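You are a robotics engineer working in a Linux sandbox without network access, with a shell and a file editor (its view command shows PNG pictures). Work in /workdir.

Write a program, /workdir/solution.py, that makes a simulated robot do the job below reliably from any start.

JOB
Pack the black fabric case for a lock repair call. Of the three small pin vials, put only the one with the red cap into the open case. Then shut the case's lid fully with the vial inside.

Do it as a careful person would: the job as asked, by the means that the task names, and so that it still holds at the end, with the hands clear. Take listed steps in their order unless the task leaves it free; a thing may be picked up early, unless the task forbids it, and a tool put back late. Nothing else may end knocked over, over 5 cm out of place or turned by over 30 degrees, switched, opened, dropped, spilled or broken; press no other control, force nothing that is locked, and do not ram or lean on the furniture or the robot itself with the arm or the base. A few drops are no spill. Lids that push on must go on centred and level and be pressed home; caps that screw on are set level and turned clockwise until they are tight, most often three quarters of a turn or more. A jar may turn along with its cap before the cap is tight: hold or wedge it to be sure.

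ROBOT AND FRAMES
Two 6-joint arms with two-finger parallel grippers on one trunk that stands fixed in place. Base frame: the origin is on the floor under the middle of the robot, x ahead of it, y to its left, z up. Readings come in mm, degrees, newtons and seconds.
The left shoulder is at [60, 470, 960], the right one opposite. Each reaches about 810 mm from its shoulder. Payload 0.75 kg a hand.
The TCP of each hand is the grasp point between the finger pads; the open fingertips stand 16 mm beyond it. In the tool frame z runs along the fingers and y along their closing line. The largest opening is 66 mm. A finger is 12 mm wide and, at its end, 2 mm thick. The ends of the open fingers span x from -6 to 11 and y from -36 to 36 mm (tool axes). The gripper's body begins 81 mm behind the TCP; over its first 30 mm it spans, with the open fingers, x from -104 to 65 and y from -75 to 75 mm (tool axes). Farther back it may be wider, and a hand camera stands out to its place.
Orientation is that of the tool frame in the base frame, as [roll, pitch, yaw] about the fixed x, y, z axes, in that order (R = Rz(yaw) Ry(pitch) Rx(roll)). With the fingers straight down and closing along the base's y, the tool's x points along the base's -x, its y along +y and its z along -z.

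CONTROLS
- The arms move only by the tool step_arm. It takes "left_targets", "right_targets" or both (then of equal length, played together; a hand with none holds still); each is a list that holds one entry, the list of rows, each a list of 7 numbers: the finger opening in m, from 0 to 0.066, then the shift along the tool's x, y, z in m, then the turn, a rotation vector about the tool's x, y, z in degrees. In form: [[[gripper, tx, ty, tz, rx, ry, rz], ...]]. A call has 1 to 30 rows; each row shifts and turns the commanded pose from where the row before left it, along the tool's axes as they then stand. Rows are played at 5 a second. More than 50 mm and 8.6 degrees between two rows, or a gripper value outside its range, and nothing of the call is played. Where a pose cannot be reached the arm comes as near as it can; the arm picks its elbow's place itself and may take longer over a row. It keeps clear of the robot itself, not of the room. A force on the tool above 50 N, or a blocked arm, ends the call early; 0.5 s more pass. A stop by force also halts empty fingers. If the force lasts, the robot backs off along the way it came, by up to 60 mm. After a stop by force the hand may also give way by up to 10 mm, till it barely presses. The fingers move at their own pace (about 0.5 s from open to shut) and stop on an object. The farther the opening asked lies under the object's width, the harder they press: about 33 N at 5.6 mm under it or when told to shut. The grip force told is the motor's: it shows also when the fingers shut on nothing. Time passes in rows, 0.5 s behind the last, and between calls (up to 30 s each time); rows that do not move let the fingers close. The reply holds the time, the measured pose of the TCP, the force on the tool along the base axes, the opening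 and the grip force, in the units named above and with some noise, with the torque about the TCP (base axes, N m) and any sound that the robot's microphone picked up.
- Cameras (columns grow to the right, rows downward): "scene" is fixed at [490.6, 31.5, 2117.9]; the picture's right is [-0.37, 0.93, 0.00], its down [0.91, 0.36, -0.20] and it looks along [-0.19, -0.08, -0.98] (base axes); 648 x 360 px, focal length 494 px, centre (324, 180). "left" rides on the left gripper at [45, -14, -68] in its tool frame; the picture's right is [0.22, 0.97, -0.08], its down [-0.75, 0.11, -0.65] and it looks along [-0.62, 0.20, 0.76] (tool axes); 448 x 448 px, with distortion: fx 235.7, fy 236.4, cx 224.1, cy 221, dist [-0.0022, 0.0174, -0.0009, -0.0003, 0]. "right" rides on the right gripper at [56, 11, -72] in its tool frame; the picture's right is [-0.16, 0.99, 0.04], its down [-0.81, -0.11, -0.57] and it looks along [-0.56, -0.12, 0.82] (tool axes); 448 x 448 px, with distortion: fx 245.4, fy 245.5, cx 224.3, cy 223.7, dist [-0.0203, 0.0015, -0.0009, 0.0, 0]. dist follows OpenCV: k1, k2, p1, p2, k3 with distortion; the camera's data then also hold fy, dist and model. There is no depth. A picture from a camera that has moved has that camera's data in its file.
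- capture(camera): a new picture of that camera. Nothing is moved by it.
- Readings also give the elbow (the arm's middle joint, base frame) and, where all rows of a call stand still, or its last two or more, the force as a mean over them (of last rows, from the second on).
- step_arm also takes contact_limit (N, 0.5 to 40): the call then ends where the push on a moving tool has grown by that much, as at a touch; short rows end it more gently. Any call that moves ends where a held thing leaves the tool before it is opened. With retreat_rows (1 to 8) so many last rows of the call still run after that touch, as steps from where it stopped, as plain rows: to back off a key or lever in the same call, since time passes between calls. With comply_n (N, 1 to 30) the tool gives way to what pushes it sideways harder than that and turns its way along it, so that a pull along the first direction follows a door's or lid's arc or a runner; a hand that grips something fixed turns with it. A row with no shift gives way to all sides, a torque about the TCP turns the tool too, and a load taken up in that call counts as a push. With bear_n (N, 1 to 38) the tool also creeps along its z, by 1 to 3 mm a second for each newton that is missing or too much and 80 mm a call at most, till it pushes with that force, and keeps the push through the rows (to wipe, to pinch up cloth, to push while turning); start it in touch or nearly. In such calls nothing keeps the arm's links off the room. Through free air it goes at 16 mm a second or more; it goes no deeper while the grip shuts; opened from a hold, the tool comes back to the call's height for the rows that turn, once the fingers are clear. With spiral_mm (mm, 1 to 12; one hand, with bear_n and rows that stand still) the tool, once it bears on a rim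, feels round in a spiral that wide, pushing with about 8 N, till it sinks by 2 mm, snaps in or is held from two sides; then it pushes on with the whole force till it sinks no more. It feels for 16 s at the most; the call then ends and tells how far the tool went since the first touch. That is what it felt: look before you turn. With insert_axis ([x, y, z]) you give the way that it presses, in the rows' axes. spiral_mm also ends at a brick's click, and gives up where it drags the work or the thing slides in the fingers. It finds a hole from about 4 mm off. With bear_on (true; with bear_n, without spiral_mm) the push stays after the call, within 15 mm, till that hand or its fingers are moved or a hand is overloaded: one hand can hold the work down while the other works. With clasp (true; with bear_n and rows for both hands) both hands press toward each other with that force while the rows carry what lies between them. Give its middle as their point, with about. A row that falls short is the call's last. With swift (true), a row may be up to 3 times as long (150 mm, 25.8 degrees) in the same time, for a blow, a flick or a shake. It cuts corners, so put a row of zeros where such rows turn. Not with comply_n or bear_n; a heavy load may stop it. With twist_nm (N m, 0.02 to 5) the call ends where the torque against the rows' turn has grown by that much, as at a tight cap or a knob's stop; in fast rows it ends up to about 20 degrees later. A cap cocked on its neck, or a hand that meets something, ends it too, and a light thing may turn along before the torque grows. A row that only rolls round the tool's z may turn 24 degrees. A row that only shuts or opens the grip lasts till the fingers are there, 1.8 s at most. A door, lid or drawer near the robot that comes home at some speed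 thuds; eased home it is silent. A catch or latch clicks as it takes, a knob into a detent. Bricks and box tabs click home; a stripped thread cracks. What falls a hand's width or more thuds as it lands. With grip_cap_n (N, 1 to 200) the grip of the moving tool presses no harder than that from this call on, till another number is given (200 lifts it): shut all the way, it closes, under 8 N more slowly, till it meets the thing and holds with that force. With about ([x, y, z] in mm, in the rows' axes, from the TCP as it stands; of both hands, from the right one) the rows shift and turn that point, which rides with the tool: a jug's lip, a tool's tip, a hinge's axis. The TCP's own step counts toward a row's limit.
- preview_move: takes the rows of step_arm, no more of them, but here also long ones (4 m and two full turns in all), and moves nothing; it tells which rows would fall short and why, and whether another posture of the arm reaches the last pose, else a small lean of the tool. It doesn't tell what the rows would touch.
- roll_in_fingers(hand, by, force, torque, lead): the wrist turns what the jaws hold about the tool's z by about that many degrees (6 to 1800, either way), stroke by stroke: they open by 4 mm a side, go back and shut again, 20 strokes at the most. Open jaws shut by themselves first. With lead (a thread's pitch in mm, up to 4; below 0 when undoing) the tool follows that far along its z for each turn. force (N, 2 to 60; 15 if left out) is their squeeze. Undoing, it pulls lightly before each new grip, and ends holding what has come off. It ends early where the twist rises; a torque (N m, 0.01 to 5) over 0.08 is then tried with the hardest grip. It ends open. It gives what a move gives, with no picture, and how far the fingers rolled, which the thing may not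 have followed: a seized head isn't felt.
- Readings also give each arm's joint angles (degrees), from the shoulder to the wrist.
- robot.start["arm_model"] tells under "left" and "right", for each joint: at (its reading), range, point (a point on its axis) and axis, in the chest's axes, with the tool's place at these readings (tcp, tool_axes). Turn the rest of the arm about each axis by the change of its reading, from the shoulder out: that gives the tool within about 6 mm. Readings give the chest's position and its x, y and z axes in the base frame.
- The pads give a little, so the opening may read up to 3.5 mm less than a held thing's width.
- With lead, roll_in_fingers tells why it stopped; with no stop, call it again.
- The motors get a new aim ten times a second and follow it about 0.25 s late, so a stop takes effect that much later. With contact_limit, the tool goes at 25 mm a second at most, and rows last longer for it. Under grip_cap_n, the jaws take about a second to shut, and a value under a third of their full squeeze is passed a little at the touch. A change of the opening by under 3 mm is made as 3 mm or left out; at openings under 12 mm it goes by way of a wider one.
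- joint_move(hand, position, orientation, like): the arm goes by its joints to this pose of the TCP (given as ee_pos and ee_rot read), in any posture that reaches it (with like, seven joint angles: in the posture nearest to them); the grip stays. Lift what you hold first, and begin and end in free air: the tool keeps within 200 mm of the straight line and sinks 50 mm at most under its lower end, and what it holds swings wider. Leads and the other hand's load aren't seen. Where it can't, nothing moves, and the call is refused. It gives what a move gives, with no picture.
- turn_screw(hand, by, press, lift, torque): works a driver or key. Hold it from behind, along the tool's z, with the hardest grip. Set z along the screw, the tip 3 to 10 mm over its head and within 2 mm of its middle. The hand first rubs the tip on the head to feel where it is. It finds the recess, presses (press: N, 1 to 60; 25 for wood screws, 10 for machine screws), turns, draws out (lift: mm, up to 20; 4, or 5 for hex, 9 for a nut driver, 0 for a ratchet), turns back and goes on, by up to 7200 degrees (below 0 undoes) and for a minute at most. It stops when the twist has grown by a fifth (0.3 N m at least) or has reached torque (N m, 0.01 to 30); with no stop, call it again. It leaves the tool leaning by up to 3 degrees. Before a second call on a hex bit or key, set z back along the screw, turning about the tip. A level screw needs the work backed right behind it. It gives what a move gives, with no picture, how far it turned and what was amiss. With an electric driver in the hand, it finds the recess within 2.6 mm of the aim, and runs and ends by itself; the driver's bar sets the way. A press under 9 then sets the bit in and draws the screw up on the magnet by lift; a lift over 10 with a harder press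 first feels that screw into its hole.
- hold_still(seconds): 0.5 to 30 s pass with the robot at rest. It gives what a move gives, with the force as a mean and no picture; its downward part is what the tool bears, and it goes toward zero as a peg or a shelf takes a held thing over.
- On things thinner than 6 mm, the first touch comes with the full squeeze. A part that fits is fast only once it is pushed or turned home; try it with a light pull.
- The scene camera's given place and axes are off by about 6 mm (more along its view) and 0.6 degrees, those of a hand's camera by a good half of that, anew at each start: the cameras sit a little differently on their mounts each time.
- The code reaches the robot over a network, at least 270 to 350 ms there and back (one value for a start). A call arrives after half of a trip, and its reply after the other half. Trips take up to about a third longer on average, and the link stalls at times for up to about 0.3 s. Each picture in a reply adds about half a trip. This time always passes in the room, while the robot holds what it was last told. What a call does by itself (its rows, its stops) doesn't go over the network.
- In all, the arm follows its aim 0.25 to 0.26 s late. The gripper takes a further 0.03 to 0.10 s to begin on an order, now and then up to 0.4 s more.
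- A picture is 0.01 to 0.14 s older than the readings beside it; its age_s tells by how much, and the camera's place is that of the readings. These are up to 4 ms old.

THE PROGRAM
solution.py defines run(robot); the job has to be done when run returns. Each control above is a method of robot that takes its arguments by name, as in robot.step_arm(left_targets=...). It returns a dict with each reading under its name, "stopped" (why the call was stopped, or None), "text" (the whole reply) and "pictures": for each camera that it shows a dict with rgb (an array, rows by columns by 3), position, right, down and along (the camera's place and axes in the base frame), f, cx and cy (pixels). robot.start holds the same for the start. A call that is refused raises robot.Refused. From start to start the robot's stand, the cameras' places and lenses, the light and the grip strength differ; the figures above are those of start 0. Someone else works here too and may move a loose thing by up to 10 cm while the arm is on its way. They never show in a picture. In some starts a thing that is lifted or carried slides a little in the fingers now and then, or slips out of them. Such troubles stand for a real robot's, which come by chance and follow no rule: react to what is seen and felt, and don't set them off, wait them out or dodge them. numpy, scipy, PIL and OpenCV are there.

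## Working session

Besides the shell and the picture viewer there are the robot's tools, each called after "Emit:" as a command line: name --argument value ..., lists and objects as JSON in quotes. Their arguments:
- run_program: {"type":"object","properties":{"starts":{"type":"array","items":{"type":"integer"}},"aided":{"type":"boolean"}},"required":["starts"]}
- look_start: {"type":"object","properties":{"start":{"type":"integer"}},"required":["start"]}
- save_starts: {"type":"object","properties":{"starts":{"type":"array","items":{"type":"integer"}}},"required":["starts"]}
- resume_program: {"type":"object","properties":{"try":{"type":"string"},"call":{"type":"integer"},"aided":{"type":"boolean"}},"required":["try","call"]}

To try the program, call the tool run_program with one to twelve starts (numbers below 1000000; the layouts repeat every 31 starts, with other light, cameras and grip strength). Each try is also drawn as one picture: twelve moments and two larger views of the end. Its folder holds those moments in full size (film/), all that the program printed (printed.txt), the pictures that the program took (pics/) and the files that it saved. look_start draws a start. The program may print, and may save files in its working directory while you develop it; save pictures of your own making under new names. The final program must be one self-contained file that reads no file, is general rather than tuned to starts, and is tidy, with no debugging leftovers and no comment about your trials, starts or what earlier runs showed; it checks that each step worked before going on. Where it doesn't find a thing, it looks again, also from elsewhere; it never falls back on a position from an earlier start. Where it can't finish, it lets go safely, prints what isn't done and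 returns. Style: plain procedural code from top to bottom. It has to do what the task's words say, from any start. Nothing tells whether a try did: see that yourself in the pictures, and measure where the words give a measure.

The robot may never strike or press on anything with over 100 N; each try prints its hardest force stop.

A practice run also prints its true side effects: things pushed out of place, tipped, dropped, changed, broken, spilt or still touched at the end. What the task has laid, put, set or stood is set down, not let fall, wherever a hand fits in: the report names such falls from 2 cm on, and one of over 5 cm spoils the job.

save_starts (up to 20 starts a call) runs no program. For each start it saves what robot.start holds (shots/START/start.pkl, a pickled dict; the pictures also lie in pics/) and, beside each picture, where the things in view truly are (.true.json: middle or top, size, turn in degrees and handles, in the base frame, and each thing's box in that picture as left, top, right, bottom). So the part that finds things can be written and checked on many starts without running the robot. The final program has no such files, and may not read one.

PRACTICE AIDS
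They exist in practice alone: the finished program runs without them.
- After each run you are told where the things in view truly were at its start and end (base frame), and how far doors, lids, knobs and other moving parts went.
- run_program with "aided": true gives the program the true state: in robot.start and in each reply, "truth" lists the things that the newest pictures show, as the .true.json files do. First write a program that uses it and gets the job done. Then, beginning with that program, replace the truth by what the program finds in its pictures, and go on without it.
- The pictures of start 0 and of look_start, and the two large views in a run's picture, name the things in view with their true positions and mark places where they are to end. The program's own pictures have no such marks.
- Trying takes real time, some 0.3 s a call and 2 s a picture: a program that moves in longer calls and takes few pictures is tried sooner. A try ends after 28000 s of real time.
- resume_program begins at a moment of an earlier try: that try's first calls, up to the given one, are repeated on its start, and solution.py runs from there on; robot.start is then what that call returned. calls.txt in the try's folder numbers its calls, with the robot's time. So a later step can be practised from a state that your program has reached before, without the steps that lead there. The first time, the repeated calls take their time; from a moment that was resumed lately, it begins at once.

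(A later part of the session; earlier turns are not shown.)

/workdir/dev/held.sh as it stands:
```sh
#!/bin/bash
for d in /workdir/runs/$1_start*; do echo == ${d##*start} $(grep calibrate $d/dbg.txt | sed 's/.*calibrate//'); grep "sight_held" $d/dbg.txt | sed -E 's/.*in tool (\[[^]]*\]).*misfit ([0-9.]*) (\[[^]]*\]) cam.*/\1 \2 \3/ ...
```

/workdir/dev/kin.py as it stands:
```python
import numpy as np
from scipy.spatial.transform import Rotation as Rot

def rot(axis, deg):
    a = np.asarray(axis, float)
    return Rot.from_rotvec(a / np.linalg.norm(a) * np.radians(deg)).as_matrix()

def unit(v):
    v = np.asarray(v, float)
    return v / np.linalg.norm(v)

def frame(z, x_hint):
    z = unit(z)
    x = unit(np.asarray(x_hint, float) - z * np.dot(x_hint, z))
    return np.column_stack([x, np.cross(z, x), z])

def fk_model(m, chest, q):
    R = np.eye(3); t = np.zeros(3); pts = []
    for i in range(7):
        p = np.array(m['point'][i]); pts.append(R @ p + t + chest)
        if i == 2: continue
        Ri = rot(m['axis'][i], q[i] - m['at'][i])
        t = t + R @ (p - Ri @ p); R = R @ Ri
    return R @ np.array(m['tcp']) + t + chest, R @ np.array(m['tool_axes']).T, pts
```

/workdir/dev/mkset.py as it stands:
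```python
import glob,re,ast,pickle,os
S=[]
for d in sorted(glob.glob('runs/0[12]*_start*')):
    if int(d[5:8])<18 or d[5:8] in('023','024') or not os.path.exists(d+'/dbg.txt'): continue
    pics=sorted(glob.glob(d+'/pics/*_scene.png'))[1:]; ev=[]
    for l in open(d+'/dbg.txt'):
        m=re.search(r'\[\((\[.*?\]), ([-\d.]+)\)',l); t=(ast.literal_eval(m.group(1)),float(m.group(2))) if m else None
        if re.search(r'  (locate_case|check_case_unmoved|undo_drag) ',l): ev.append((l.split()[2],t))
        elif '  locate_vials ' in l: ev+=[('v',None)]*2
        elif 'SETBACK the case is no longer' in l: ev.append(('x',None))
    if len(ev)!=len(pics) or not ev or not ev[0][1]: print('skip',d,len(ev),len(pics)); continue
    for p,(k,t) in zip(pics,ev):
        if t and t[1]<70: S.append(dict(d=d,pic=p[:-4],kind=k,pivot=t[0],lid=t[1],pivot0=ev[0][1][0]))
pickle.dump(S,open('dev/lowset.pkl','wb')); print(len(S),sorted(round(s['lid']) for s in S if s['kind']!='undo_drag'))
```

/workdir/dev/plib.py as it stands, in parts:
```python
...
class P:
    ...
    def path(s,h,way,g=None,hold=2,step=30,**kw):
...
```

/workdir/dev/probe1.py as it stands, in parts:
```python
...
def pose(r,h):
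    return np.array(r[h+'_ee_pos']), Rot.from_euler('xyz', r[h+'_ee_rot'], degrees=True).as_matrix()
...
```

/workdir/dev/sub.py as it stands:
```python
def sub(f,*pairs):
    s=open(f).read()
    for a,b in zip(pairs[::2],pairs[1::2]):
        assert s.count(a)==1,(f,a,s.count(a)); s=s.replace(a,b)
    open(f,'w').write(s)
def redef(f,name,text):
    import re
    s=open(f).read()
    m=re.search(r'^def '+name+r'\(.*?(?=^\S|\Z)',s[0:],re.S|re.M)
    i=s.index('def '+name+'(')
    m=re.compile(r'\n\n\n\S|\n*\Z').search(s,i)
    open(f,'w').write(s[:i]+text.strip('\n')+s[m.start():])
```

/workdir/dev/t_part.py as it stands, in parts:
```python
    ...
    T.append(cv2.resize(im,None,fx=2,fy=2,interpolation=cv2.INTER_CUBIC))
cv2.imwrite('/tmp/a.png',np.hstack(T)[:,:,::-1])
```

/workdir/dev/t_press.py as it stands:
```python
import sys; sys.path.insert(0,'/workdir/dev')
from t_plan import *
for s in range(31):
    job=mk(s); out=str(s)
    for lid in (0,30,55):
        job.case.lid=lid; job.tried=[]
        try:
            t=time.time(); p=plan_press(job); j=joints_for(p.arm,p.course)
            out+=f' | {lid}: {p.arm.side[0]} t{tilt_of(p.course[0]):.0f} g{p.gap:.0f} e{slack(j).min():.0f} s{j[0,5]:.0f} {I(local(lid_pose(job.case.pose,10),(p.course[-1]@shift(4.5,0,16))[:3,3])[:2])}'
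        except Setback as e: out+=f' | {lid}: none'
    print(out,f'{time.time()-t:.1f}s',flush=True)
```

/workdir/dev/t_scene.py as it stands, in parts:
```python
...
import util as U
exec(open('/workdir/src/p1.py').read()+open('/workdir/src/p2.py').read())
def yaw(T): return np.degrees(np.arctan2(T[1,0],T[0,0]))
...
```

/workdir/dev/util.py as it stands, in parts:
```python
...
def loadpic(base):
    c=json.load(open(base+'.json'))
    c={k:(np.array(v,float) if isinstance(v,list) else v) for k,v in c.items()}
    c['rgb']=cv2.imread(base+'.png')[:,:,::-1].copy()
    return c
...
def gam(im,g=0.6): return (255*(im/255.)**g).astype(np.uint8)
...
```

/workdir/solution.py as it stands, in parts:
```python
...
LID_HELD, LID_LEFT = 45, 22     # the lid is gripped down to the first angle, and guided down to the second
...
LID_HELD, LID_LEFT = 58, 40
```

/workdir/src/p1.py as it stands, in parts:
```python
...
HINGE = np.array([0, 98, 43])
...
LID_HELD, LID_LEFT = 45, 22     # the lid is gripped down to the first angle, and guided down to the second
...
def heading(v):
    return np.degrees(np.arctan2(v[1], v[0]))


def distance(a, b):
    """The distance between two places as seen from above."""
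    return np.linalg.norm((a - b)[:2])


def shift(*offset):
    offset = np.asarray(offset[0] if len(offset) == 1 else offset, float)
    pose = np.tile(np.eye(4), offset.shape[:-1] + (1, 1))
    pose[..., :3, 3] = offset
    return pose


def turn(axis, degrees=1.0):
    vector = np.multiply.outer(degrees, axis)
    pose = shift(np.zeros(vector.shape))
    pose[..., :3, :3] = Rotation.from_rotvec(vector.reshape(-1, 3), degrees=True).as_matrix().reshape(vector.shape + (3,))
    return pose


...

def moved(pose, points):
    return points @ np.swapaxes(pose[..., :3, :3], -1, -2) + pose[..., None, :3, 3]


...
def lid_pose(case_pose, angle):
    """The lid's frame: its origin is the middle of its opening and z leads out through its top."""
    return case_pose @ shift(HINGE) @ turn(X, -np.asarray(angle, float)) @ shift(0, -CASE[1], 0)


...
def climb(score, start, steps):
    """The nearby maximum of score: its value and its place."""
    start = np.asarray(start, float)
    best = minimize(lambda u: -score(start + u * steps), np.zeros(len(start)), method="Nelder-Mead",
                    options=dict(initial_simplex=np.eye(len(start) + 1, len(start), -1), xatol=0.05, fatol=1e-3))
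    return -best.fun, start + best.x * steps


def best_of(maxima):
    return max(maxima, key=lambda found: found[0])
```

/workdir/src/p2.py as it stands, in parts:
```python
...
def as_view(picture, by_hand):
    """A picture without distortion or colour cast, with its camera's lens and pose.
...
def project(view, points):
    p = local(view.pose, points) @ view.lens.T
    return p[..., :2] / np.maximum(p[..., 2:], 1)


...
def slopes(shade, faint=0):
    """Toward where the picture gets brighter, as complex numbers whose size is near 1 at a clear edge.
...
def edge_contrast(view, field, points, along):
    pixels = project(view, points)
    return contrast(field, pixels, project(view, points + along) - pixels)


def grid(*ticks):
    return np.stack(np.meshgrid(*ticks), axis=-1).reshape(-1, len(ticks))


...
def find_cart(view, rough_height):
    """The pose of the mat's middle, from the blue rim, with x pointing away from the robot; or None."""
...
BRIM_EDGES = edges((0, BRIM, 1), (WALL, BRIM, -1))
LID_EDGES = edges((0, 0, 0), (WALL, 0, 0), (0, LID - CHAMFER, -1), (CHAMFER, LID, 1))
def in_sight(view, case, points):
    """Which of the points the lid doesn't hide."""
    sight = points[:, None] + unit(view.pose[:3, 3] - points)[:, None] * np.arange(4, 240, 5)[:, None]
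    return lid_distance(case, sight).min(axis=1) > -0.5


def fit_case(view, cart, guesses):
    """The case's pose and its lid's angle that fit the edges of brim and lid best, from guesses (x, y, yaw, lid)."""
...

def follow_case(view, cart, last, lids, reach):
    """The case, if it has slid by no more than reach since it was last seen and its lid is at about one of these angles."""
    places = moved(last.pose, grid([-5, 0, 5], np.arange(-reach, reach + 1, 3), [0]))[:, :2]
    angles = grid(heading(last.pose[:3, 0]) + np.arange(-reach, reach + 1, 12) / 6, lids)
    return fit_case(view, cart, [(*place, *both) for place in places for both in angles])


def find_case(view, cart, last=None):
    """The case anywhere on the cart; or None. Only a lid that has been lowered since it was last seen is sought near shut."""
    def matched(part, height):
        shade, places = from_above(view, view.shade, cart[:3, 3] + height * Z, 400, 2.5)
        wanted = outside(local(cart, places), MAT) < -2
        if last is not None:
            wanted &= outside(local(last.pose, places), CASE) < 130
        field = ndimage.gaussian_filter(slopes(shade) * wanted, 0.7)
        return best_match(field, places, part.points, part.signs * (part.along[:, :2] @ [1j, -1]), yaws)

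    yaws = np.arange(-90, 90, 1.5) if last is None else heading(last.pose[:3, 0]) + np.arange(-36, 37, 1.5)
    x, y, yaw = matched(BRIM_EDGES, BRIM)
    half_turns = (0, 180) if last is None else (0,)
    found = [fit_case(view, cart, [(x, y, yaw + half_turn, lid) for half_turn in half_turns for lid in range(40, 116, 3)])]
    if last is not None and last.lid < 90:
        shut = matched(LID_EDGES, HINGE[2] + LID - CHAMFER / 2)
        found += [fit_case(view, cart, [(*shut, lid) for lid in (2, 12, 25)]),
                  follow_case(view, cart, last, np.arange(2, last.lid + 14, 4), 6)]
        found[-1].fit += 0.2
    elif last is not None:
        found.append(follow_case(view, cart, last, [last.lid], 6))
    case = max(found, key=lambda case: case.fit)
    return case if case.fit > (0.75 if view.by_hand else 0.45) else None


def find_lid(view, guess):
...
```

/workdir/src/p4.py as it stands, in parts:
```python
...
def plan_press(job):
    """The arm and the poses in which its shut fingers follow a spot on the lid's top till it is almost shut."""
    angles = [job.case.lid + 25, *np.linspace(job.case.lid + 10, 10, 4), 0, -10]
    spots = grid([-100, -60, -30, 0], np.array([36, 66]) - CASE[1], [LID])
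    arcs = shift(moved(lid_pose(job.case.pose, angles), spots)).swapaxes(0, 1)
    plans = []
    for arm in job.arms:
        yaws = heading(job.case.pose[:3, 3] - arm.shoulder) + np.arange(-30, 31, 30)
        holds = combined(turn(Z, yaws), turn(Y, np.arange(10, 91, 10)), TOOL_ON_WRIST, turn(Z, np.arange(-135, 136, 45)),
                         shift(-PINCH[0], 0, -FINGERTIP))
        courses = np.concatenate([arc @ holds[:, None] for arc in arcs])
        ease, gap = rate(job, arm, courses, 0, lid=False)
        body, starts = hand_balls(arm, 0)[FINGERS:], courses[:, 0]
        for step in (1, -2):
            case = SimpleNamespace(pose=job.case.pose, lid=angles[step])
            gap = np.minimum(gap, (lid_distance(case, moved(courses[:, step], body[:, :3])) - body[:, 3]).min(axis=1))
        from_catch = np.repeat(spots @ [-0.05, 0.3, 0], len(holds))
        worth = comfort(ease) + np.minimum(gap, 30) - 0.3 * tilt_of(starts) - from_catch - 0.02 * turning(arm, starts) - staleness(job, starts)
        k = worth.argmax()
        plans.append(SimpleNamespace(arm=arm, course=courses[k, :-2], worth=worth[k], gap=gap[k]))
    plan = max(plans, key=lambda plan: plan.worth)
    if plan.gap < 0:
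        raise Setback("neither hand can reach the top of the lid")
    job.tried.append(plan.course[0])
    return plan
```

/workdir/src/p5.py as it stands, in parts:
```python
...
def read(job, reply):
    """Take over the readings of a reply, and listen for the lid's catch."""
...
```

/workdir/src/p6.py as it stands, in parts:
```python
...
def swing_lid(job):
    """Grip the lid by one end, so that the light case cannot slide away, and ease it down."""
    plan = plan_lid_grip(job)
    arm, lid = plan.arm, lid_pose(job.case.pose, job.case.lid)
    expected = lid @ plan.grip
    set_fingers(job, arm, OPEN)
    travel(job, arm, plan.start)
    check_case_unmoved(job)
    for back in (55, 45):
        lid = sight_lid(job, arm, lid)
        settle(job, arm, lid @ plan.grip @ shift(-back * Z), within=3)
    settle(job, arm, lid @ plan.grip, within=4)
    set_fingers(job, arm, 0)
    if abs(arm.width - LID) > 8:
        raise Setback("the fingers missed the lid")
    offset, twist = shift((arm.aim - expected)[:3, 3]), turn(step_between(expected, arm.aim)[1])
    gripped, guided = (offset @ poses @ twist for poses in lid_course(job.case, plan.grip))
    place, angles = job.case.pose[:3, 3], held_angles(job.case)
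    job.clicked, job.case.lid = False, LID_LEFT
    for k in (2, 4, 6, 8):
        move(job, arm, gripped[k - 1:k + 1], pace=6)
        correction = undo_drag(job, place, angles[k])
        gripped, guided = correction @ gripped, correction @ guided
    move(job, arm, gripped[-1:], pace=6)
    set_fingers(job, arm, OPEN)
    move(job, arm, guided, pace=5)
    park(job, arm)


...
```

```bash
cd /workdir && sed -i 's/_scene.png.))\[1:\]/_scene.png'"'"'))[2:]/' dev/mkset.py && python3 dev/mkset.py; cat > dev/t_lowcase.py <<'EOF'
import sys,time,pickle,json,glob,os; sys.path.insert(0,'/workdir/dev')
import util as U
exec(''.join(open(f'/workdir/src/p{i}.py').read() for i in (1,2,3,4,5,6)))
if os.path.exists('/tmp/over.py'): exec(open('/tmp/over.py').read())
from multiprocessing import Pool
S=[s for s in pickle.load(open('dev/lowset.pkl','rb')) if s['kind']=='locate_case' or (s['kind']=='undo_drag' and s['lid']<53)]
seen=set(); S=[s for s in S if (k:=(s['d'],round(s['lid']))) not in seen and not seen.add(k)]
def hinge(c): return moved(c.pose,HINGE[None]*1.)[0]
def one(a):
    i,s=a; rng=np.random.default_rng(i)
    v0=as_view(U.loadpic(s['d']+'/pics/000_scene'),False); cart=find_cart(v0,960); c0=find_case(v0,cart)
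    v=as_view(U.loadpic(s['pic']),False); true=hinge(c0)+(np.array(s['pivot'])-s['pivot0'])*[1,1,0]
    base=SimpleNamespace(pose=shift(true-hinge(c0))@c0.pose,lid=s['lid'])
    base=fit_case(v,cart,[(*(shift(true)@turn(Z,heading(c0.pose[:3,0])+dy)@shift(-HINGE))[:2,3],heading(c0.pose[:3,0])+dy,max(s['lid'],1)) for dy in range(-16,17,2)])
    out=f"{s['d'][5:]:14s}{s['kind'][:1]} lid {s['lid']:3.0f} base {distance(hinge(base),true):3.0f} {base.lid:3.0f} {base.fit:.2f}"; errs=[]
    for r,yw in ((6,3),(70,10)):
        a=rng.uniform(0,6.3); last=SimpleNamespace(pose=shift(r*np.cos(a),r*np.sin(a),0)@base.pose@turn(Z,rng.uniform(-yw,yw)),lid=LID_HELD)
        c=find_case(v,cart,last); e=999 if c is None else distance(hinge(c),true); errs.append(e)
        out+=' | none' if c is None else f" | {e:3.0f} {c.lid:3.0f} {c.fit:.2f}"
    return out,errs,s['lid'],base.fit
if __name__=='__main__':
    with Pool(2) as p: R=p.map(one,list(enumerate(S)))
    for o,e,l,f in R:
        if max(e)>20 or len(sys.argv)>1: print(o)
    E=np.array([r[1] for r in R]); L=np.array([r[2] for r in R]); F=np.array([r[3] for r in R])
    for m in (L<5,L>=5): print(m.sum(),'bad',(E[m]>20).sum(axis=0),'median',np.median(E[m],axis=0).round(1),'fit',np.percentile(F[m],[0,10,50]).round(2))
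EOF
rm -f /tmp/over.py; time python3 dev/t_lowcase.py
```

```text
skip runs/025_start100 14 14
skip runs/025_start101 18 18
skip runs/025_start102 14 14
skip runs/025_start103 14 14
skip runs/025_start104 14 14
skip runs/025_start105 14 14
skip runs/025_start106 14 14
skip runs/025_start107 14 14
93 [0, 0, 0, 0, 0, 0, 0, 0, 0, 0, 0, 0, 0, 0, 0, 0, 0, 0, 0, 0, 0, 0, 0, 0, 0, 34, 36, 36, 36, 36, 36, 36, 36, 36, 37, 38, 38, 39, 40, 42, 42, 44]
018_start21   u lid  47 base   2  43 0.41 |   2  43 0.60 | 126  94 0.48
018_start21   l lid  -0 base   1   0 0.87 |   1   0 1.10 |  75   1 0.77
018_start22   u lid  44 base   1  46 0.38 |   3  38 0.63 | none
020_start17   u lid  46 base   5  43 0.52 |  17  20 0.78 |  20   0 0.64
020_start18   u lid  44 base   3  40 0.36 |   3  40 0.57 | 182  11 0.51
020_start22   u lid  44 base   1  42 0.40 |   3  38 0.63 |  77  48 0.48
020_start25   u lid  44 base   4  37 0.78 |  21  14 1.00 |  17  99 0.69
020_start27   u lid  46 base   1  45 0.41 |   4  33 0.65 | none
022_start22   u lid  44 base   1  45 0.35 |   4  37 0.62 | none
022_start28   u lid  44 base   3  41 0.55 |   3  41 0.74 | none
026_start101  l lid  42 base   3  45 0.35 |   2  36 0.71 | none
026_start20   l lid  36 base   1  30 0.55 |   2  30 0.88 | none
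25 bad [0 1] median [1.3 1.7] fit [0.6  0.8  0.86]
29 bad [ 1 10] median [ 3.4 15.8] fit [0.32 0.35 0.47]
real	1m29.668s
user	2m51.451s
sys	0m1.532s
```

```bash
cd /workdir && python3 - <<'EOF'
import sys; sys.path.insert(0,'dev')
from sub import *
sub('src/p2.py','''    """The case anywhere on the cart; or None. Only a lid that has been lowered since it was last seen is sought near shut."""
''','''    """The case anywhere on the cart; or None.

    Only a lid that has been lowered is sought near shut. Its angle hardly shows there, so it counts as no lower than it was left.
    """
''','''    case = max(found, key=lambda case: case.fit)
''','''    case = max(found, key=lambda case: case.fit)
    if last is not None:
        case.lid = max(case.lid, min(last.lid, LID_HELD))
''')
sub('src/p4.py','job.case.lid + 25, *np.linspace(job.case.lid + 10, 10, 4)','job.case.lid + 20, *np.linspace(job.case.lid + 10, 10, 5)',
'grid([-100, -60, -30, 0], np.array([36, 66])','grid([-90, -60, -30, 0], np.array([45, 70])')
sub('src/p6.py','False, LID_LEFT','False, LID_HELD')
EOF
sed -i 's/(0,30,55)/(0,45,55)/; s/as_view(U.loadpic(\(.*\)))/&/' dev/t_press.py; python3 dev/t_press.py | cut -d'|' -f1,3 | paste - - ; ./build.sh dev && cat dev/lidmode.py >> solution.py && echo "LID_HELD, LID_LEFT = 52, 40" >> solution.py
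```

```text
0 | 45: r t30 g30 e23 s-23 [-60, -53] 	1 | 45: l t40 g35 e22 s-38 [0, -53] 
2 | 45: l t50 g29 e10 s-91 [-90, -53] 	3 | 45: r t40 g30 e24 s20 [-90, -53] 
4 | 45: r t40 g31 e24 s63 [-60, -53] 	5 | 45: r t40 g33 e15 s14 [-90, -53] 
6 | 45: r t40 g31 e22 s62 [-60, -53] 	7 | 45: l t40 g33 e22 s-43 [-30, -53] 
8 | 45: r t50 g29 e28 s-30 [-90, -53] 	9 | 45: r t30 g38 e18 s14 [-90, -53] 
10 | 45: l t40 g42 e23 s-47 [-90, -53] 	11 | 45: r t30 g33 e21 s15 [-90, -53] 
12 | 45: l t40 g37 e12 s-92 [-90, -53] 	13 | 45: r t50 g28 e19 s105 [-90, -53] 
14 | 45: r t50 g28 e25 s13 [-90, -53] 	15 | 45: r t50 g30 e26 s-75 [-90, -53] 
16 | 45: r t30 g32 e24 s15 [-90, -53] 	17 | 45: r t40 g31 e23 s62 [-60, -53] 
18 | 45: r t10 g36 e19 s10 [-30, -53] 	19 | 45: l t40 g36 e25 s-42 [-30, -53] 
20 | 45: l t50 g37 e26 s7 [-90, -53] 	21 | 45: r t40 g34 e22 s15 [-90, -53] 
22 | 45: r t40 g33 e19 s-74 [-90, -53] 	23 | 45: r t30 g38 e23 s15 [-90, -53] 
24 | 45: l t40 g38 e25 s-46 [-60, -53] 	25 | 45: r t40 g30 e23 s63 [-60, -53] 
26 | 45: l t40 g35 e21 s-39 [0, -53] 	27 | 45: r t40 g31 e22 s59 [-30, -53] 
28 | 45: l t40 g32 e22 s-5 [-90, -53] 	29 | 45: r t30 g38 e24 s15 [-90, -53] 
30 | 45: l t40 g35 e24 s-43 [-30, -53] 	
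```

Emit:
run_program --starts '[101,2,13,20,12]' --aided true

```text
start 101: the program ran to its end; ended at 118 s after 49 calls; force stops 0; side effects: none; picture: runs/027_start101/film.png
truly, at the start (base frame, mm): pin vial middle [402.0, 228.0, 972.0], turned 6.0 degrees; programmer case top [484.0, -54.0, 973.0], turned 6.0 degrees; programmer case lid middle [466.0, 101.0, 1087.0], turned to 110.0 degrees (shut 0.0, open 110.0); pin vial middle [452.0, 325.0, 972.0], turned 6.0 degrees; pin vial middle [521.0, 242.0, 972.0], turned 6.0 degrees
truly, at the end (base frame, mm): pin vial middle [402.0, 228.0, 972.0], turned 6.0 degrees; programmer case lid middle [480.0, -54.0, 1029.0], turned to -0.0 degrees (shut 0.0, open 110.0); pin vial middle [452.0, 325.0, 972.0], turned 6.0 degrees; pin vial middle [521.0, 242.0, 972.0], turned 6.0 degrees
truly, parts that move: programmer case lid turns from 0 (shut) to 110 (open) degrees: 110 at the start, -0 to 110 on the way, -0 at the end; top tool cabinet drawer slides from 0 (shut) to 375 (open) mm: 0 at the start, 0 to 0 on the way, 0 at the end
The red-capped vial is in the case, and the lid has clicked shut.

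start 2: the program ran to its end; ended at 109 s after 45 calls; force stops 0; side effects: none; picture: runs/027_start2/film.png
truly, at the start (base frame, mm): pin vial middle [546.0, 243.0, 966.0], turned -3.0 degrees; programmer case top [580.0, -51.0, 967.0], turned -3.0 degrees; programmer case lid middle [588.0, 92.0, 1089.0], turned to 101.6 degrees (shut 0.0, open 110.0); pin vial middle [611.0, 329.0, 966.0], turned -3.0 degrees
truly, at the end (base frame, mm): pin vial middle [546.0, 243.0, 966.0], turned -3.0 degrees; programmer case lid middle [575.0, -65.0, 1023.0], turned to -0.0 degrees (shut 0.0, open 110.0); pin vial middle [611.0, 329.0, 966.0], turned -3.0 degrees
truly, parts that move: programmer case lid turns from 0 (shut) to 110 (open) degrees: 101.6 at the start, -0 to 101.6 on the way, -0 at the end; top tool cabinet drawer slides from 0 (shut) to 375 (open) mm: 0 at the start, 0 to 0 on the way, 0 at the end
The red-capped vial is in the case, and the lid has clicked shut.

start 13: the program ran to its end; ended at 115 s after 46 calls; force stops 0; side effects: none; picture: runs/027_start13/film.png
truly, at the start (base frame, mm): pin vial middle [474.0, 223.0, 968.0], turned 1.0 degrees; programmer case top [528.0, -66.0, 970.0], turned 1.0 degrees; programmer case lid middle [526.0, 90.0, 1084.0], turned to 110.0 degrees (shut 0.0, open 110.0); pin vial middle [533.0, 314.0, 968.0], turned 1.0 degrees; pin vial middle [594.0, 225.0, 968.0], turned 1.0 degrees
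truly, at the end (base frame, mm): pin vial middle [474.0, 223.0, 968.0], turned 1.0 degrees; programmer case lid middle [529.0, -71.0, 1026.0], turned to -0.0 degrees (shut 0.0, open 110.0); pin vial middle [533.0, 314.0, 968.0], turned 1.0 degrees; pin vial middle [594.0, 225.0, 968.0], turned 1.0 degrees
truly, parts that move: programmer case lid turns from 0 (shut) to 110 (open) degrees: 110 at the start, -0 to 110 on the way, -0 at the end; top tool cabinet drawer slides from 0 (shut) to 375 (open) mm: 0 at the start, 0 to 0 on the way, 0 at the end
The red-capped vial is in the case, and the lid has clicked shut.

start 20: the program ran to its end; ended at 113 s after 47 calls; force stops 0; side effects: programmer case was pushed out of place; picture: runs/027_start20/film.png
truly, at the start (base frame, mm): pin vial middle [634.0, 207.0, 976.0], turned -38.0 degrees; programmer case top [493.0, -53.0, 978.0], turned -38.0 degrees; programmer case lid middle [589.0, 69.0, 1092.0], turned to 110.0 degrees (shut 0.0, open 110.0)
truly, at the end (base frame, mm): pin vial middle [634.0, 207.0, 976.0], turned -38.0 degrees; programmer case lid middle [449.0, -107.0, 1034.0], turned to -0.0 degrees (shut 0.0, open 110.0); programmer case middle [449.0, -107.0, 987.0], turned -42.0 degrees
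truly, parts that move: programmer case lid turns from 0 (shut) to 110 (open) degrees: 110 at the start, -0 to 110 on the way, -0 at the end; top tool cabinet drawer slides from 0 (shut) to 375 (open) mm: 0 at the start, 0 to 0 on the way, 0 at the end
The red-capped vial is in the case, and the lid has clicked shut.

start 12: the program ran to its end; ended at 110 s after 45 calls; force stops 0; side effects: none; picture: runs/027_start12/film.png
truly, at the start (base frame, mm): pin vial middle [476.0, 260.0, 972.0], turned 1.0 degrees; programmer case top [529.0, -31.0, 972.0], turned 1.0 degrees; programmer case lid middle [528.0, 124.0, 1086.0], turned to 110.0 degrees (shut 0.0, open 110.0); pin vial middle [536.0, 351.0, 972.0], turned 1.0 degrees; pin vial middle [596.0, 261.0, 972.0], turned 1.0 degrees
truly, at the end (base frame, mm): pin vial middle [476.0, 260.0, 972.0], turned 1.0 degrees; programmer case lid middle [530.0, -38.0, 1028.0], turned to -0.0 degrees (shut 0.0, open 110.0); pin vial middle [536.0, 351.0, 972.0], turned 1.0 degrees; pin vial middle [596.0, 261.0, 972.0], turned 1.0 degrees
truly, parts that move: programmer case lid turns from 0 (shut) to 110 (open) degrees: 110 at the start, -0 to 110 on the way, -0 at the end; top tool cabinet drawer slides from 0 (shut) to 375 (open) mm: 0 at the start, 0 to 0 on the way, 0 at the end
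The red-capped vial is in the case, and the lid has clicked shut.
```

```bash
cd /workdir && for s in 20 2 12; do echo == $s; sed -n '/> press_lid/,$p' runs/027_start$s/dbg.txt | sed 's/  */ /g; s/, /,/g' | cut -c1-150 | head -14; done;  grep "undo_drag\|locate_case\|sight_lid" runs/027_start20/dbg.txt | sed 's/  */ /g; s/, /,/g'
```

```text
== 20
 37 75.2 > press_lid
 37 75.2 plan_press {'arm': 'right','worth': 43.0,'gap': 30.7}
 38 79.2 move r [301.8,-471.2,1160.3] lag [1,-1,3] w 0.0 F[2,0,4] 
 40 87.7 move r [507.6,-60.4,1183.6] lag [-1,-2,-6] w 0.0 F[-17,-18,-14] 
 41 87.7 check_case_unmoved case [458,-117,978] -42 lid 52 fit 0.56 [([514.0,-34.0,1009.0],39.5)]
 41 87.7 settle err [-1.0,-2.2,-5.8]
 42 95.8 move r [423.4,-153.1,1086.2] lag [2,3,-11] w 0.0 F[12,11,5] heard: click
 44 101.5 bear_down r 4N [423.5,-153.3,1069.4] tilt 51 low 1033 w 0.0 F[11,9,13] 
 45 103.9 move r [423.5,-153.6,1117.1] lag [2,2,-22] w 0.0 F[0,-1,-10] 
 45 103.9 > park right
 47 112.4 move r [298.9,-470.0,1151.7] lag [-2,0,-5] w 0.0 F[-10,1,-13] 
== 2
 35 71.6 > press_lid
 35 71.6 plan_press {'arm': 'left','worth': 37.4,'gap': 30.4}
 36 75.4 move l [302.8,469.7,1151.5] lag [2,0,-6] w 0.0 F[0,1,-9] 
 38 84.0 move l [490.4,51.7,1151.3] lag [-3,2,-4] w 0.0 F[-15,14,-9] 
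 39 84.0 check_case_unmoved case [566,-67,947] -13 lid 52 fit 0.67 [([597.0,31.0,997.0],40.1)]
 39 84.0 settle err [-2.7,2.4,-4.1]
 40 92.2 move l [462.4,-77.5,1062.6] lag [-1,1,0] w 0.0 F[3,-4,7] heard: click
 42 97.7 bear_down l 4N [463.6,-79.9,1050.3] tilt 51 low 1002 w 0.0 F[11,-16,15] 
 43 100.2 move l [462.2,-79.1,1105.5] lag [-1,-1,-15] w 0.0 F[-17,26,-12] 
 43 100.2 > park left
 45 108.7 move l [302.5,469.4,1145.5] lag [2,-1,-12] w 0.0 F[12,-1,7] 
== 12
 35 72.4 > press_lid
 35 72.4 plan_press {'arm': 'left','worth': 42.6,'gap': 29.0}
 36 76.3 move l [302.0,469.1,1154.2] lag [1,-1,-3] w 0.0 F[5,0,0] 
 38 84.8 move l [441.6,80.0,1157.8] lag [-2,1,-5] w 0.0 F[-10,11,-8] 
 39 84.8 check_case_unmoved case [527,-26,951] -8 lid 52 fit 0.75 [([544.0,59.0,1003.0],41.4)]
 39 84.8 settle err [-2.0,1.5,-5.3]
 40 93.2 move l [425.7,-49.6,1070.0] lag [0,1,-1] w 0.0 F[2,-1,7] heard: click
 42 98.9 bear_down l 4N [427.1,-52.6,1059.8] tilt 51 low 1006 w 0.0 F[9,-13,16] 
 43 101.3 move l [424.5,-49.6,1114.6] lag [-1,1,-15] w 0.0 F[-12,20,-10] 
 43 101.3 > park left
 45 110.0 move l [301.7,470.4,1147.2] lag [1,0,-10] w 0.0 F[11,-1,8] 
 8 13.1 locate_case case [490,-65,978] -39 lid 111 fit 1.10 [([554.0,24.0,1009.0],110.0)]
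 11 13.1 locate_case case [490,-65,978] -39 lid 111 fit 1.07 [([554.0,24.0,1009.0],110.0)]
 16 26.5 sight_lid [3.7,16.6,22.2] [-9.4,-3.7,1.0] cam [-2.7,7.2,7.9] [([554.0,24.0,1009.0],110.0)]
 19 32.9 sight_lid [-7.9,-4.6,0.0] [-1.6,-0.1,1.5] cam [-2.7,7.2,7.9] [([554.0,24.0,1009.0],110.0)]
 25 43.7 undo_drag at 96 drift [-4.7,-9.7] corr [2.1,4.3] [([551.0,13.0,1009.0],95.9)]
 27 47.6 undo_drag at 82 drift [4.6,7.5] corr [-1.5,-2.4] [([542.0,6.0,1012.0],82.0)]
 29 51.7 undo_drag at 67 drift [10.6,15.4] corr [-7.2,-10.4] [([535.0,-3.0,1014.0],68.3)]
 31 56.1 undo_drag at 52 drift [14.6,24.9] corr [-10.1,-17.3] [([525.0,-18.0,1011.0],53.0)]
 37 75.2 locate_case case [458,-117,978] -42 lid 52 fit 0.56 [([514.0,-34.0,1009.0],39.5)]
```

View /workdir/runs/027_start20/film.png

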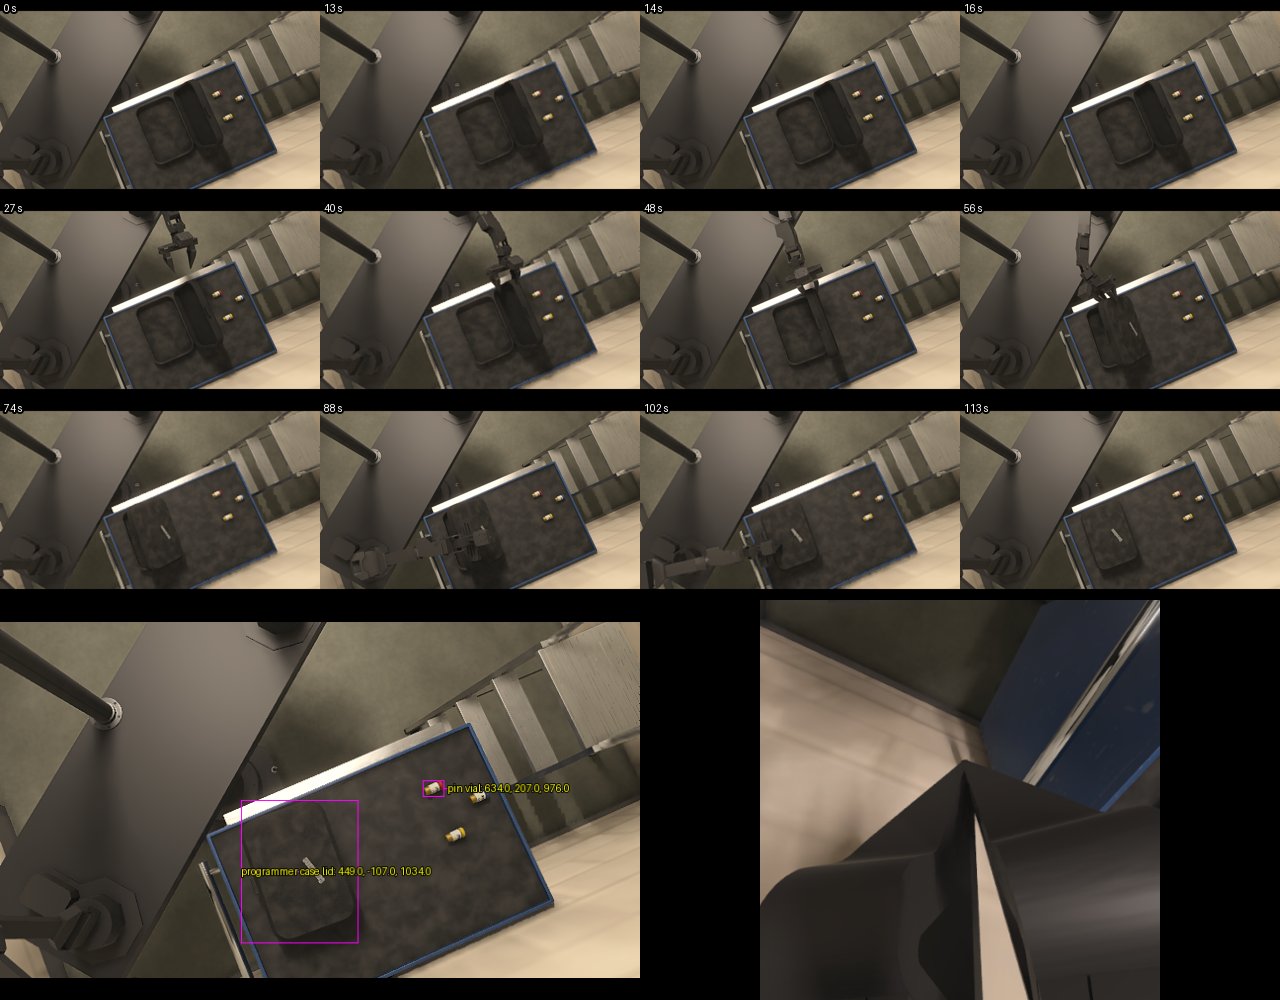

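```bash
cd /workdir && sed -i 's/if t and t\[1\]<70:/if t and (t[1]<70 or k=="undo_drag"):/' dev/mkset.py && python3 dev/mkset.py | tail -1 | cut -c1-20; cat > dev/t_drag.py <<'EOF'
import sys,time,pickle,json,glob,os; sys.path.insert(0,'/workdir/dev')
import util as U
exec(''.join(open(f'/workdir/src/p{i}.py').read() for i in (1,2,3,4,5,6)))
S=[s for s in pickle.load(open('dev/lowset.pkl','rb')) if s['kind']=='undo_drag' and s['d'].endswith(sys.argv[1])]
def hinge(c): return moved(c.pose,HINGE[None]*1.)[0]
v0=as_view(U.loadpic(S[0]['d']+'/pics/000_scene'),False); cart=find_cart(v0,960); c0=find_case(v0,cart); T=[];B=[]
for s in S:
    v=as_view(U.loadpic(s['pic']),False); true=hinge(c0)+(np.array(s['pivot'])-s['pivot0'])*[1,1,0]; field=slopes(v.shade)
    base=shift(true-hinge(c0))@c0.pose; rows=[]
    for dy in range(-20,45,4):
        best=None
        for yaw in range(-6,7,2):
            case=SimpleNamespace(pose=base@shift(HINGE)@turn(Z,yaw)@shift(-HINGE)@shift(0,dy,0),lid=s['lid'])
            b,l=(edge_contrast(v,field,moved(p,e.points),e.along@p[:3,:3].T)*in_sight(v,case,moved(p,e.points)) for p,e in ((case.pose,BRIM_EDGES),(lid_pose(case.pose,case.lid),LID_EDGES)))
            r=np.array([b.real@BRIM_EDGES.signs,max(np.cos(np.radians(case.lid)),0)*l.real@LID_EDGES.signs+.6*np.sum(l**2).real])/len(b)
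            if best is None or r.sum()>best.sum(): best=r
        rows.append(best)
    print(s['lid']); print(np.round(np.array(rows).T*100).astype(int))
    u,w=project(v,c0.pose[:3,3]+50*Z).astype(int)
    im=cv2.resize(U.gam(np.clip(v.rgb*2.5,0,255),.8),None,fx=2.5,fy=2.5,interpolation=cv2.INTER_CUBIC); a=(slice(int((w-90)*2.5),int((w+90)*2.5)),slice(int((u-90)*2.5),int((u+80)*2.5)))
    T.append(im[a].copy())
cv2.imwrite('/tmp/a.png',np.hstack(T)[:,:,::-1])
EOF
python3 dev/t_drag.py 027_start20
```

```text
184 [0, 0, 0, 0, 0, 
95.9
[[17 16 33 19 21 62 26  2 25 23 28 22 10 16 26 24  8]
 [10  6 10 12 14 33 20 19  2 10  9  2  5  5  5  3 17]]
82.0
[[13 13 18 23 20 31 15  3 19 17 16 18 16 17  7  8 26]
 [ 0 -2  0  9 15 24 11 11  4  6  4  4 -1  2  6  4 10]]
68.3
[[  5   7   8   8  13  22  -2 -10  12   6   7   8   5   6   7   6   5]
 [  2  11   4   8  10  14   6   6   2   3   7   9  10   9  13   7  13]]
53.0
[[  3   0   1  -5   7  16  -8 -12   7   1   1  -1   0   3   2   3   0]
 [ 10  15  19  20  14  16  12  15  13  16  12  11   7   7   9   8   8]]
```

View /tmp/a.png

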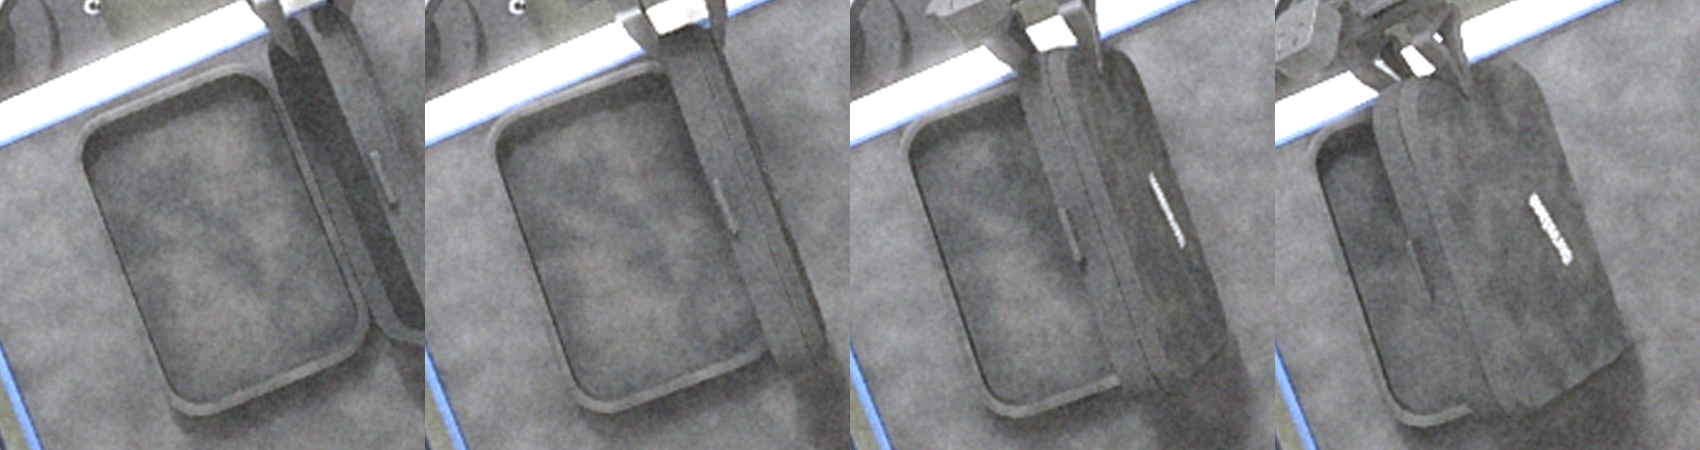

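```bash
cd /workdir && cat > dev/t_drag2.py <<'EOF'
import sys,time,pickle,json,glob,os; sys.path.insert(0,'/workdir/dev')
import util as U
exec(''.join(open(f'/workdir/src/p{i}.py').read() for i in (1,2,3,4,5,6)))
if os.path.exists('/tmp/over.py'): exec(open('/tmp/over.py').read())
from multiprocessing import Pool
S=[s for s in pickle.load(open('dev/lowset.pkl','rb')) if s['kind']=='undo_drag']
def hinge(c): return moved(c.pose,HINGE[None]*1.)[0]
REACH=int(sys.argv[1])
def one(d):
    v0=as_view(U.loadpic(d+'/pics/000_scene'),False); cart=find_cart(v0,960); c0=last=find_case(v0,cart); R=[]
    for s in S:
        if s['d']!=d: continue
        v=as_view(U.loadpic(s['pic']),False); true=hinge(c0)+(np.array(s['pivot'])-s['pivot0'])*[1,1,0]
        t=time.time(); c=follow_case(v,cart,last,s['lid']+1+np.array([-3,0,3]),REACH); t=time.time()-t
        e=distance(hinge(c),true); R.append((d[5:],s['lid'],e,c.fit,t,c.lid))
        last=SimpleNamespace(pose=shift((true-hinge(c))*[1,1,0]*(e>8))@c.pose)
    return R
if __name__=='__main__':
    with Pool(2) as p: R=sum(p.map(one,sorted({s['d'] for s in S})),[])
    for r in R:
        if r[2]>8: print('%s lid %.0f err %.0f fit %.2f t %.1f lid %.0f'%r)
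    A=np.array([r[1:] for r in R]); print(len(A),'err',np.percentile(A[:,1],[50,90,99]).round(1),'fit',np.percentile(A[:,2],[0,10,50]).round(2),'t',A[:,3].mean())
EOF
export OMP_NUM_THREADS=1; echo old; python3 dev/t_drag2.py 18; python3 - <<'EOF'
import sys; sys.path.insert(0,'dev')
from sub import *
redef('src/p2.py','fit_case','''
def fit_case(view, cart, places, lids):
    """The case's pose and its lid's angle that fit the edges of brim and lid best, near these places (x, y, yaw) and angles."""
    field = slopes(view.shade)

    def placed(v):
        pose = shift(np.insert(v[..., :2], 2, cart[2, 3], axis=-1)) @ turn(Z, v[..., 2])
        return SimpleNamespace(pose=pose, lid=np.clip(v[..., 3], 0, 115))

    def parts(v):
        case = placed(v)
        return (case.pose, BRIM_EDGES), (lid_pose(case.pose, case.lid), LID_EDGES)

    def score(v, seen):
        brim, lid = (edge_contrast(view, field, moved(pose, part.points), turned(pose, part.along)) * keep
                     for (pose, part), keep in zip(parts(v), seen))
        upward = np.maximum(np.cos(np.radians(placed(v).lid)), 0)
        total = brim.real @ BRIM_EDGES.signs + upward * (lid.real @ LID_EDGES.signs) + 0.6 * np.sum(lid ** 2, axis=-1).real
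        return total / len(BRIM_EDGES.signs)

    starts = []
    for lid in lids:
        guesses = np.insert(np.array(places, float), 3, lid, axis=1)
        middle = guesses.mean(axis=0)
        seen = [in_sight(view, placed(middle), moved(pose, part.points)) for pose, part in parts(middle)]
        starts += [(fit, guess, seen) for fit, guess in zip(score(guesses, seen), guesses)]
    starts.sort(key=lambda start: -start[0])
    fit, v = best_of(climb(lambda v: score(v, seen), guess, [2, 2, 1, 2]) for _, guess, seen in starts[:5])
    case = placed(v)
    case.fit = fit
    return case
''')
redef('src/p2.py','follow_case','''
def follow_case(view, cart, last, lids, reach):
    """The case, if it has slid by no more than reach since it was last seen and its lid is at about one of these angles."""
    slides = grid(np.arange(-6, 7, 3), np.arange(-reach, reach + 1, 2), np.arange(-reach, reach + 1, 6) / 6)
    places = moved(last.pose, slides)
    places[:, 2] = heading(last.pose[:3, 0]) + slides[:, 2]
    return fit_case(view, cart, places, lids)
''')
sub('src/p2.py','''    found = [fit_case(view, cart, [(x, y, yaw + half_turn, lid) for half_turn in half_turns for lid in range(40, 116, 3)])]
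''','''    found = [fit_case(view, cart, [(x, y, yaw + half_turn)], range(40, 116, 3)) for half_turn in half_turns]
''','fit_case(view, cart, [(*shut, lid) for lid in (2, 12, 25)]),\n                  ','fit_case(view, cart, [shut], [2, 12, 25]), ')
sub('src/p1.py','''def moved(pose, points):
    return points @ np.swapaxes(pose[..., :3, :3], -1, -2) + pose[..., None, :3, 3]
''','''def turned(pose, vectors):
    return vectors @ np.swapaxes(pose[..., :3, :3], -1, -2)


def moved(pose, points):
    return turned(pose, points) + pose[..., None, :3, 3]
''')
EOF
echo new; python3 dev/t_drag2.py 18;  python3 dev/t_drag2.py 30
```

```text
old
018_start17 lid 80 err 10 fit 0.47 t 1.1 lid 81
020_start30 lid 62 err 9 fit 0.42 t 1.1 lid 61
020_start30 lid 46 err 9 fit 0.45 t 1.1 lid 44
022_start30 lid 46 err 8 fit 0.42 t 1.0 lid 44
027_start13 lid 52 err 8 fit 0.42 t 1.1 lid 51
027_start20 lid 82 err 30 fit 0.67 t 1.0 lid 86
132 err [1.5 3.6 9.6] fit [0.29 0.4  0.59] t 1.0894515153133508
new
018_start17 lid 80 err 10 fit 0.48 t 0.3 lid 81
020_start17 lid 81 err 9 fit 0.48 t 0.3 lid 81
020_start30 lid 62 err 10 fit 0.41 t 0.3 lid 65
020_start30 lid 46 err 9 fit 0.45 t 0.3 lid 44
022_start30 lid 46 err 8 fit 0.42 t 0.3 lid 44
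027_start13 lid 52 err 8 fit 0.43 t 0.3 lid 51
027_start20 lid 82 err 30 fit 0.67 t 0.3 lid 86
132 err [1.4 3.5 9.9] fit [0.29 0.4  0.59] t 0.3143231922929937
018_start17 lid 80 err 10 fit 0.48 t 0.6 lid 81
020_start17 lid 81 err 9 fit 0.48 t 0.6 lid 81
020_start30 lid 62 err 10 fit 0.41 t 0.6 lid 65
020_start30 lid 46 err 9 fit 0.45 t 0.6 lid 44
022_start30 lid 46 err 8 fit 0.42 t 0.6 lid 44
027_start13 lid 81 err 29 fit 0.71 t 0.6 lid 83
027_start13 lid 52 err 9 fit 0.43 t 0.7 lid 51
027_start20 lid 82 err 30 fit 0.67 t 0.6 lid 86
132 err [ 1.4  4.  23.3] fit [0.29 0.4  0.59] t 0.6225902763280001
```

```bash
cd /workdir && export OMP_NUM_THREADS=1; for W in 0 0.3 1; do python3 - <<EOF
s=open('src/p2.py').read(); i=s.index('def fit_case'); j=s.index('def find_case')
t=s[i:j].replace('def fit_case','def fit_case2').replace('return fit_case(','return fit_case2(').replace("        starts += [","        seen=[seen[0]*(BRIM_EDGES.points[:,1]<60),seen[1]*$W]\n        starts += [")
open('/tmp/over.py','w').write(t)
EOF
echo W $W; python3 dev/t_drag2.py 30; done
```

```text
W 0
018_start17 lid 46 err 9 fit 0.12 t 0.6 lid 46
020_start30 lid 78 err 10 fit 0.28 t 0.7 lid 84
020_start30 lid 62 err 9 fit 0.22 t 0.6 lid 65
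132 err [2.2 3.5 9.2] fit [0.12 0.21 0.34] t 0.6256367582263369
W 0.3
018_start17 lid 46 err 10 fit 0.18 t 0.6 lid 44
020_start17 lid 46 err 12 fit 0.17 t 0.6 lid 45
020_start30 lid 78 err 9 fit 0.30 t 0.6 lid 84
020_start30 lid 62 err 9 fit 0.26 t 0.6 lid 61
020_start30 lid 46 err 9 fit 0.18 t 0.6 lid 45
022_start30 lid 63 err 8 fit 0.20 t 0.6 lid 61
022_start30 lid 46 err 8 fit 0.17 t 0.6 lid 44
132 err [ 1.9  3.3 10.1] fit [0.15 0.23 0.36] t 0.601602787321264
W 1
018_start17 lid 80 err 10 fit 0.47 t 0.7 lid 81
018_start23 lid 95 err 16 fit 0.69 t 0.7 lid 90
020_start30 lid 62 err 10 fit 0.41 t 0.7 lid 65
020_start30 lid 46 err 9 fit 0.45 t 0.7 lid 44
022_start12 lid 80 err 14 fit 0.59 t 0.6 lid 84
022_start30 lid 46 err 8 fit 0.42 t 0.6 lid 44
027_start13 lid 52 err 8 fit 0.43 t 0.6 lid 51
132 err [ 1.6  4.1 12.8] fit [0.29 0.4  0.57] t 0.6356277122642054
```

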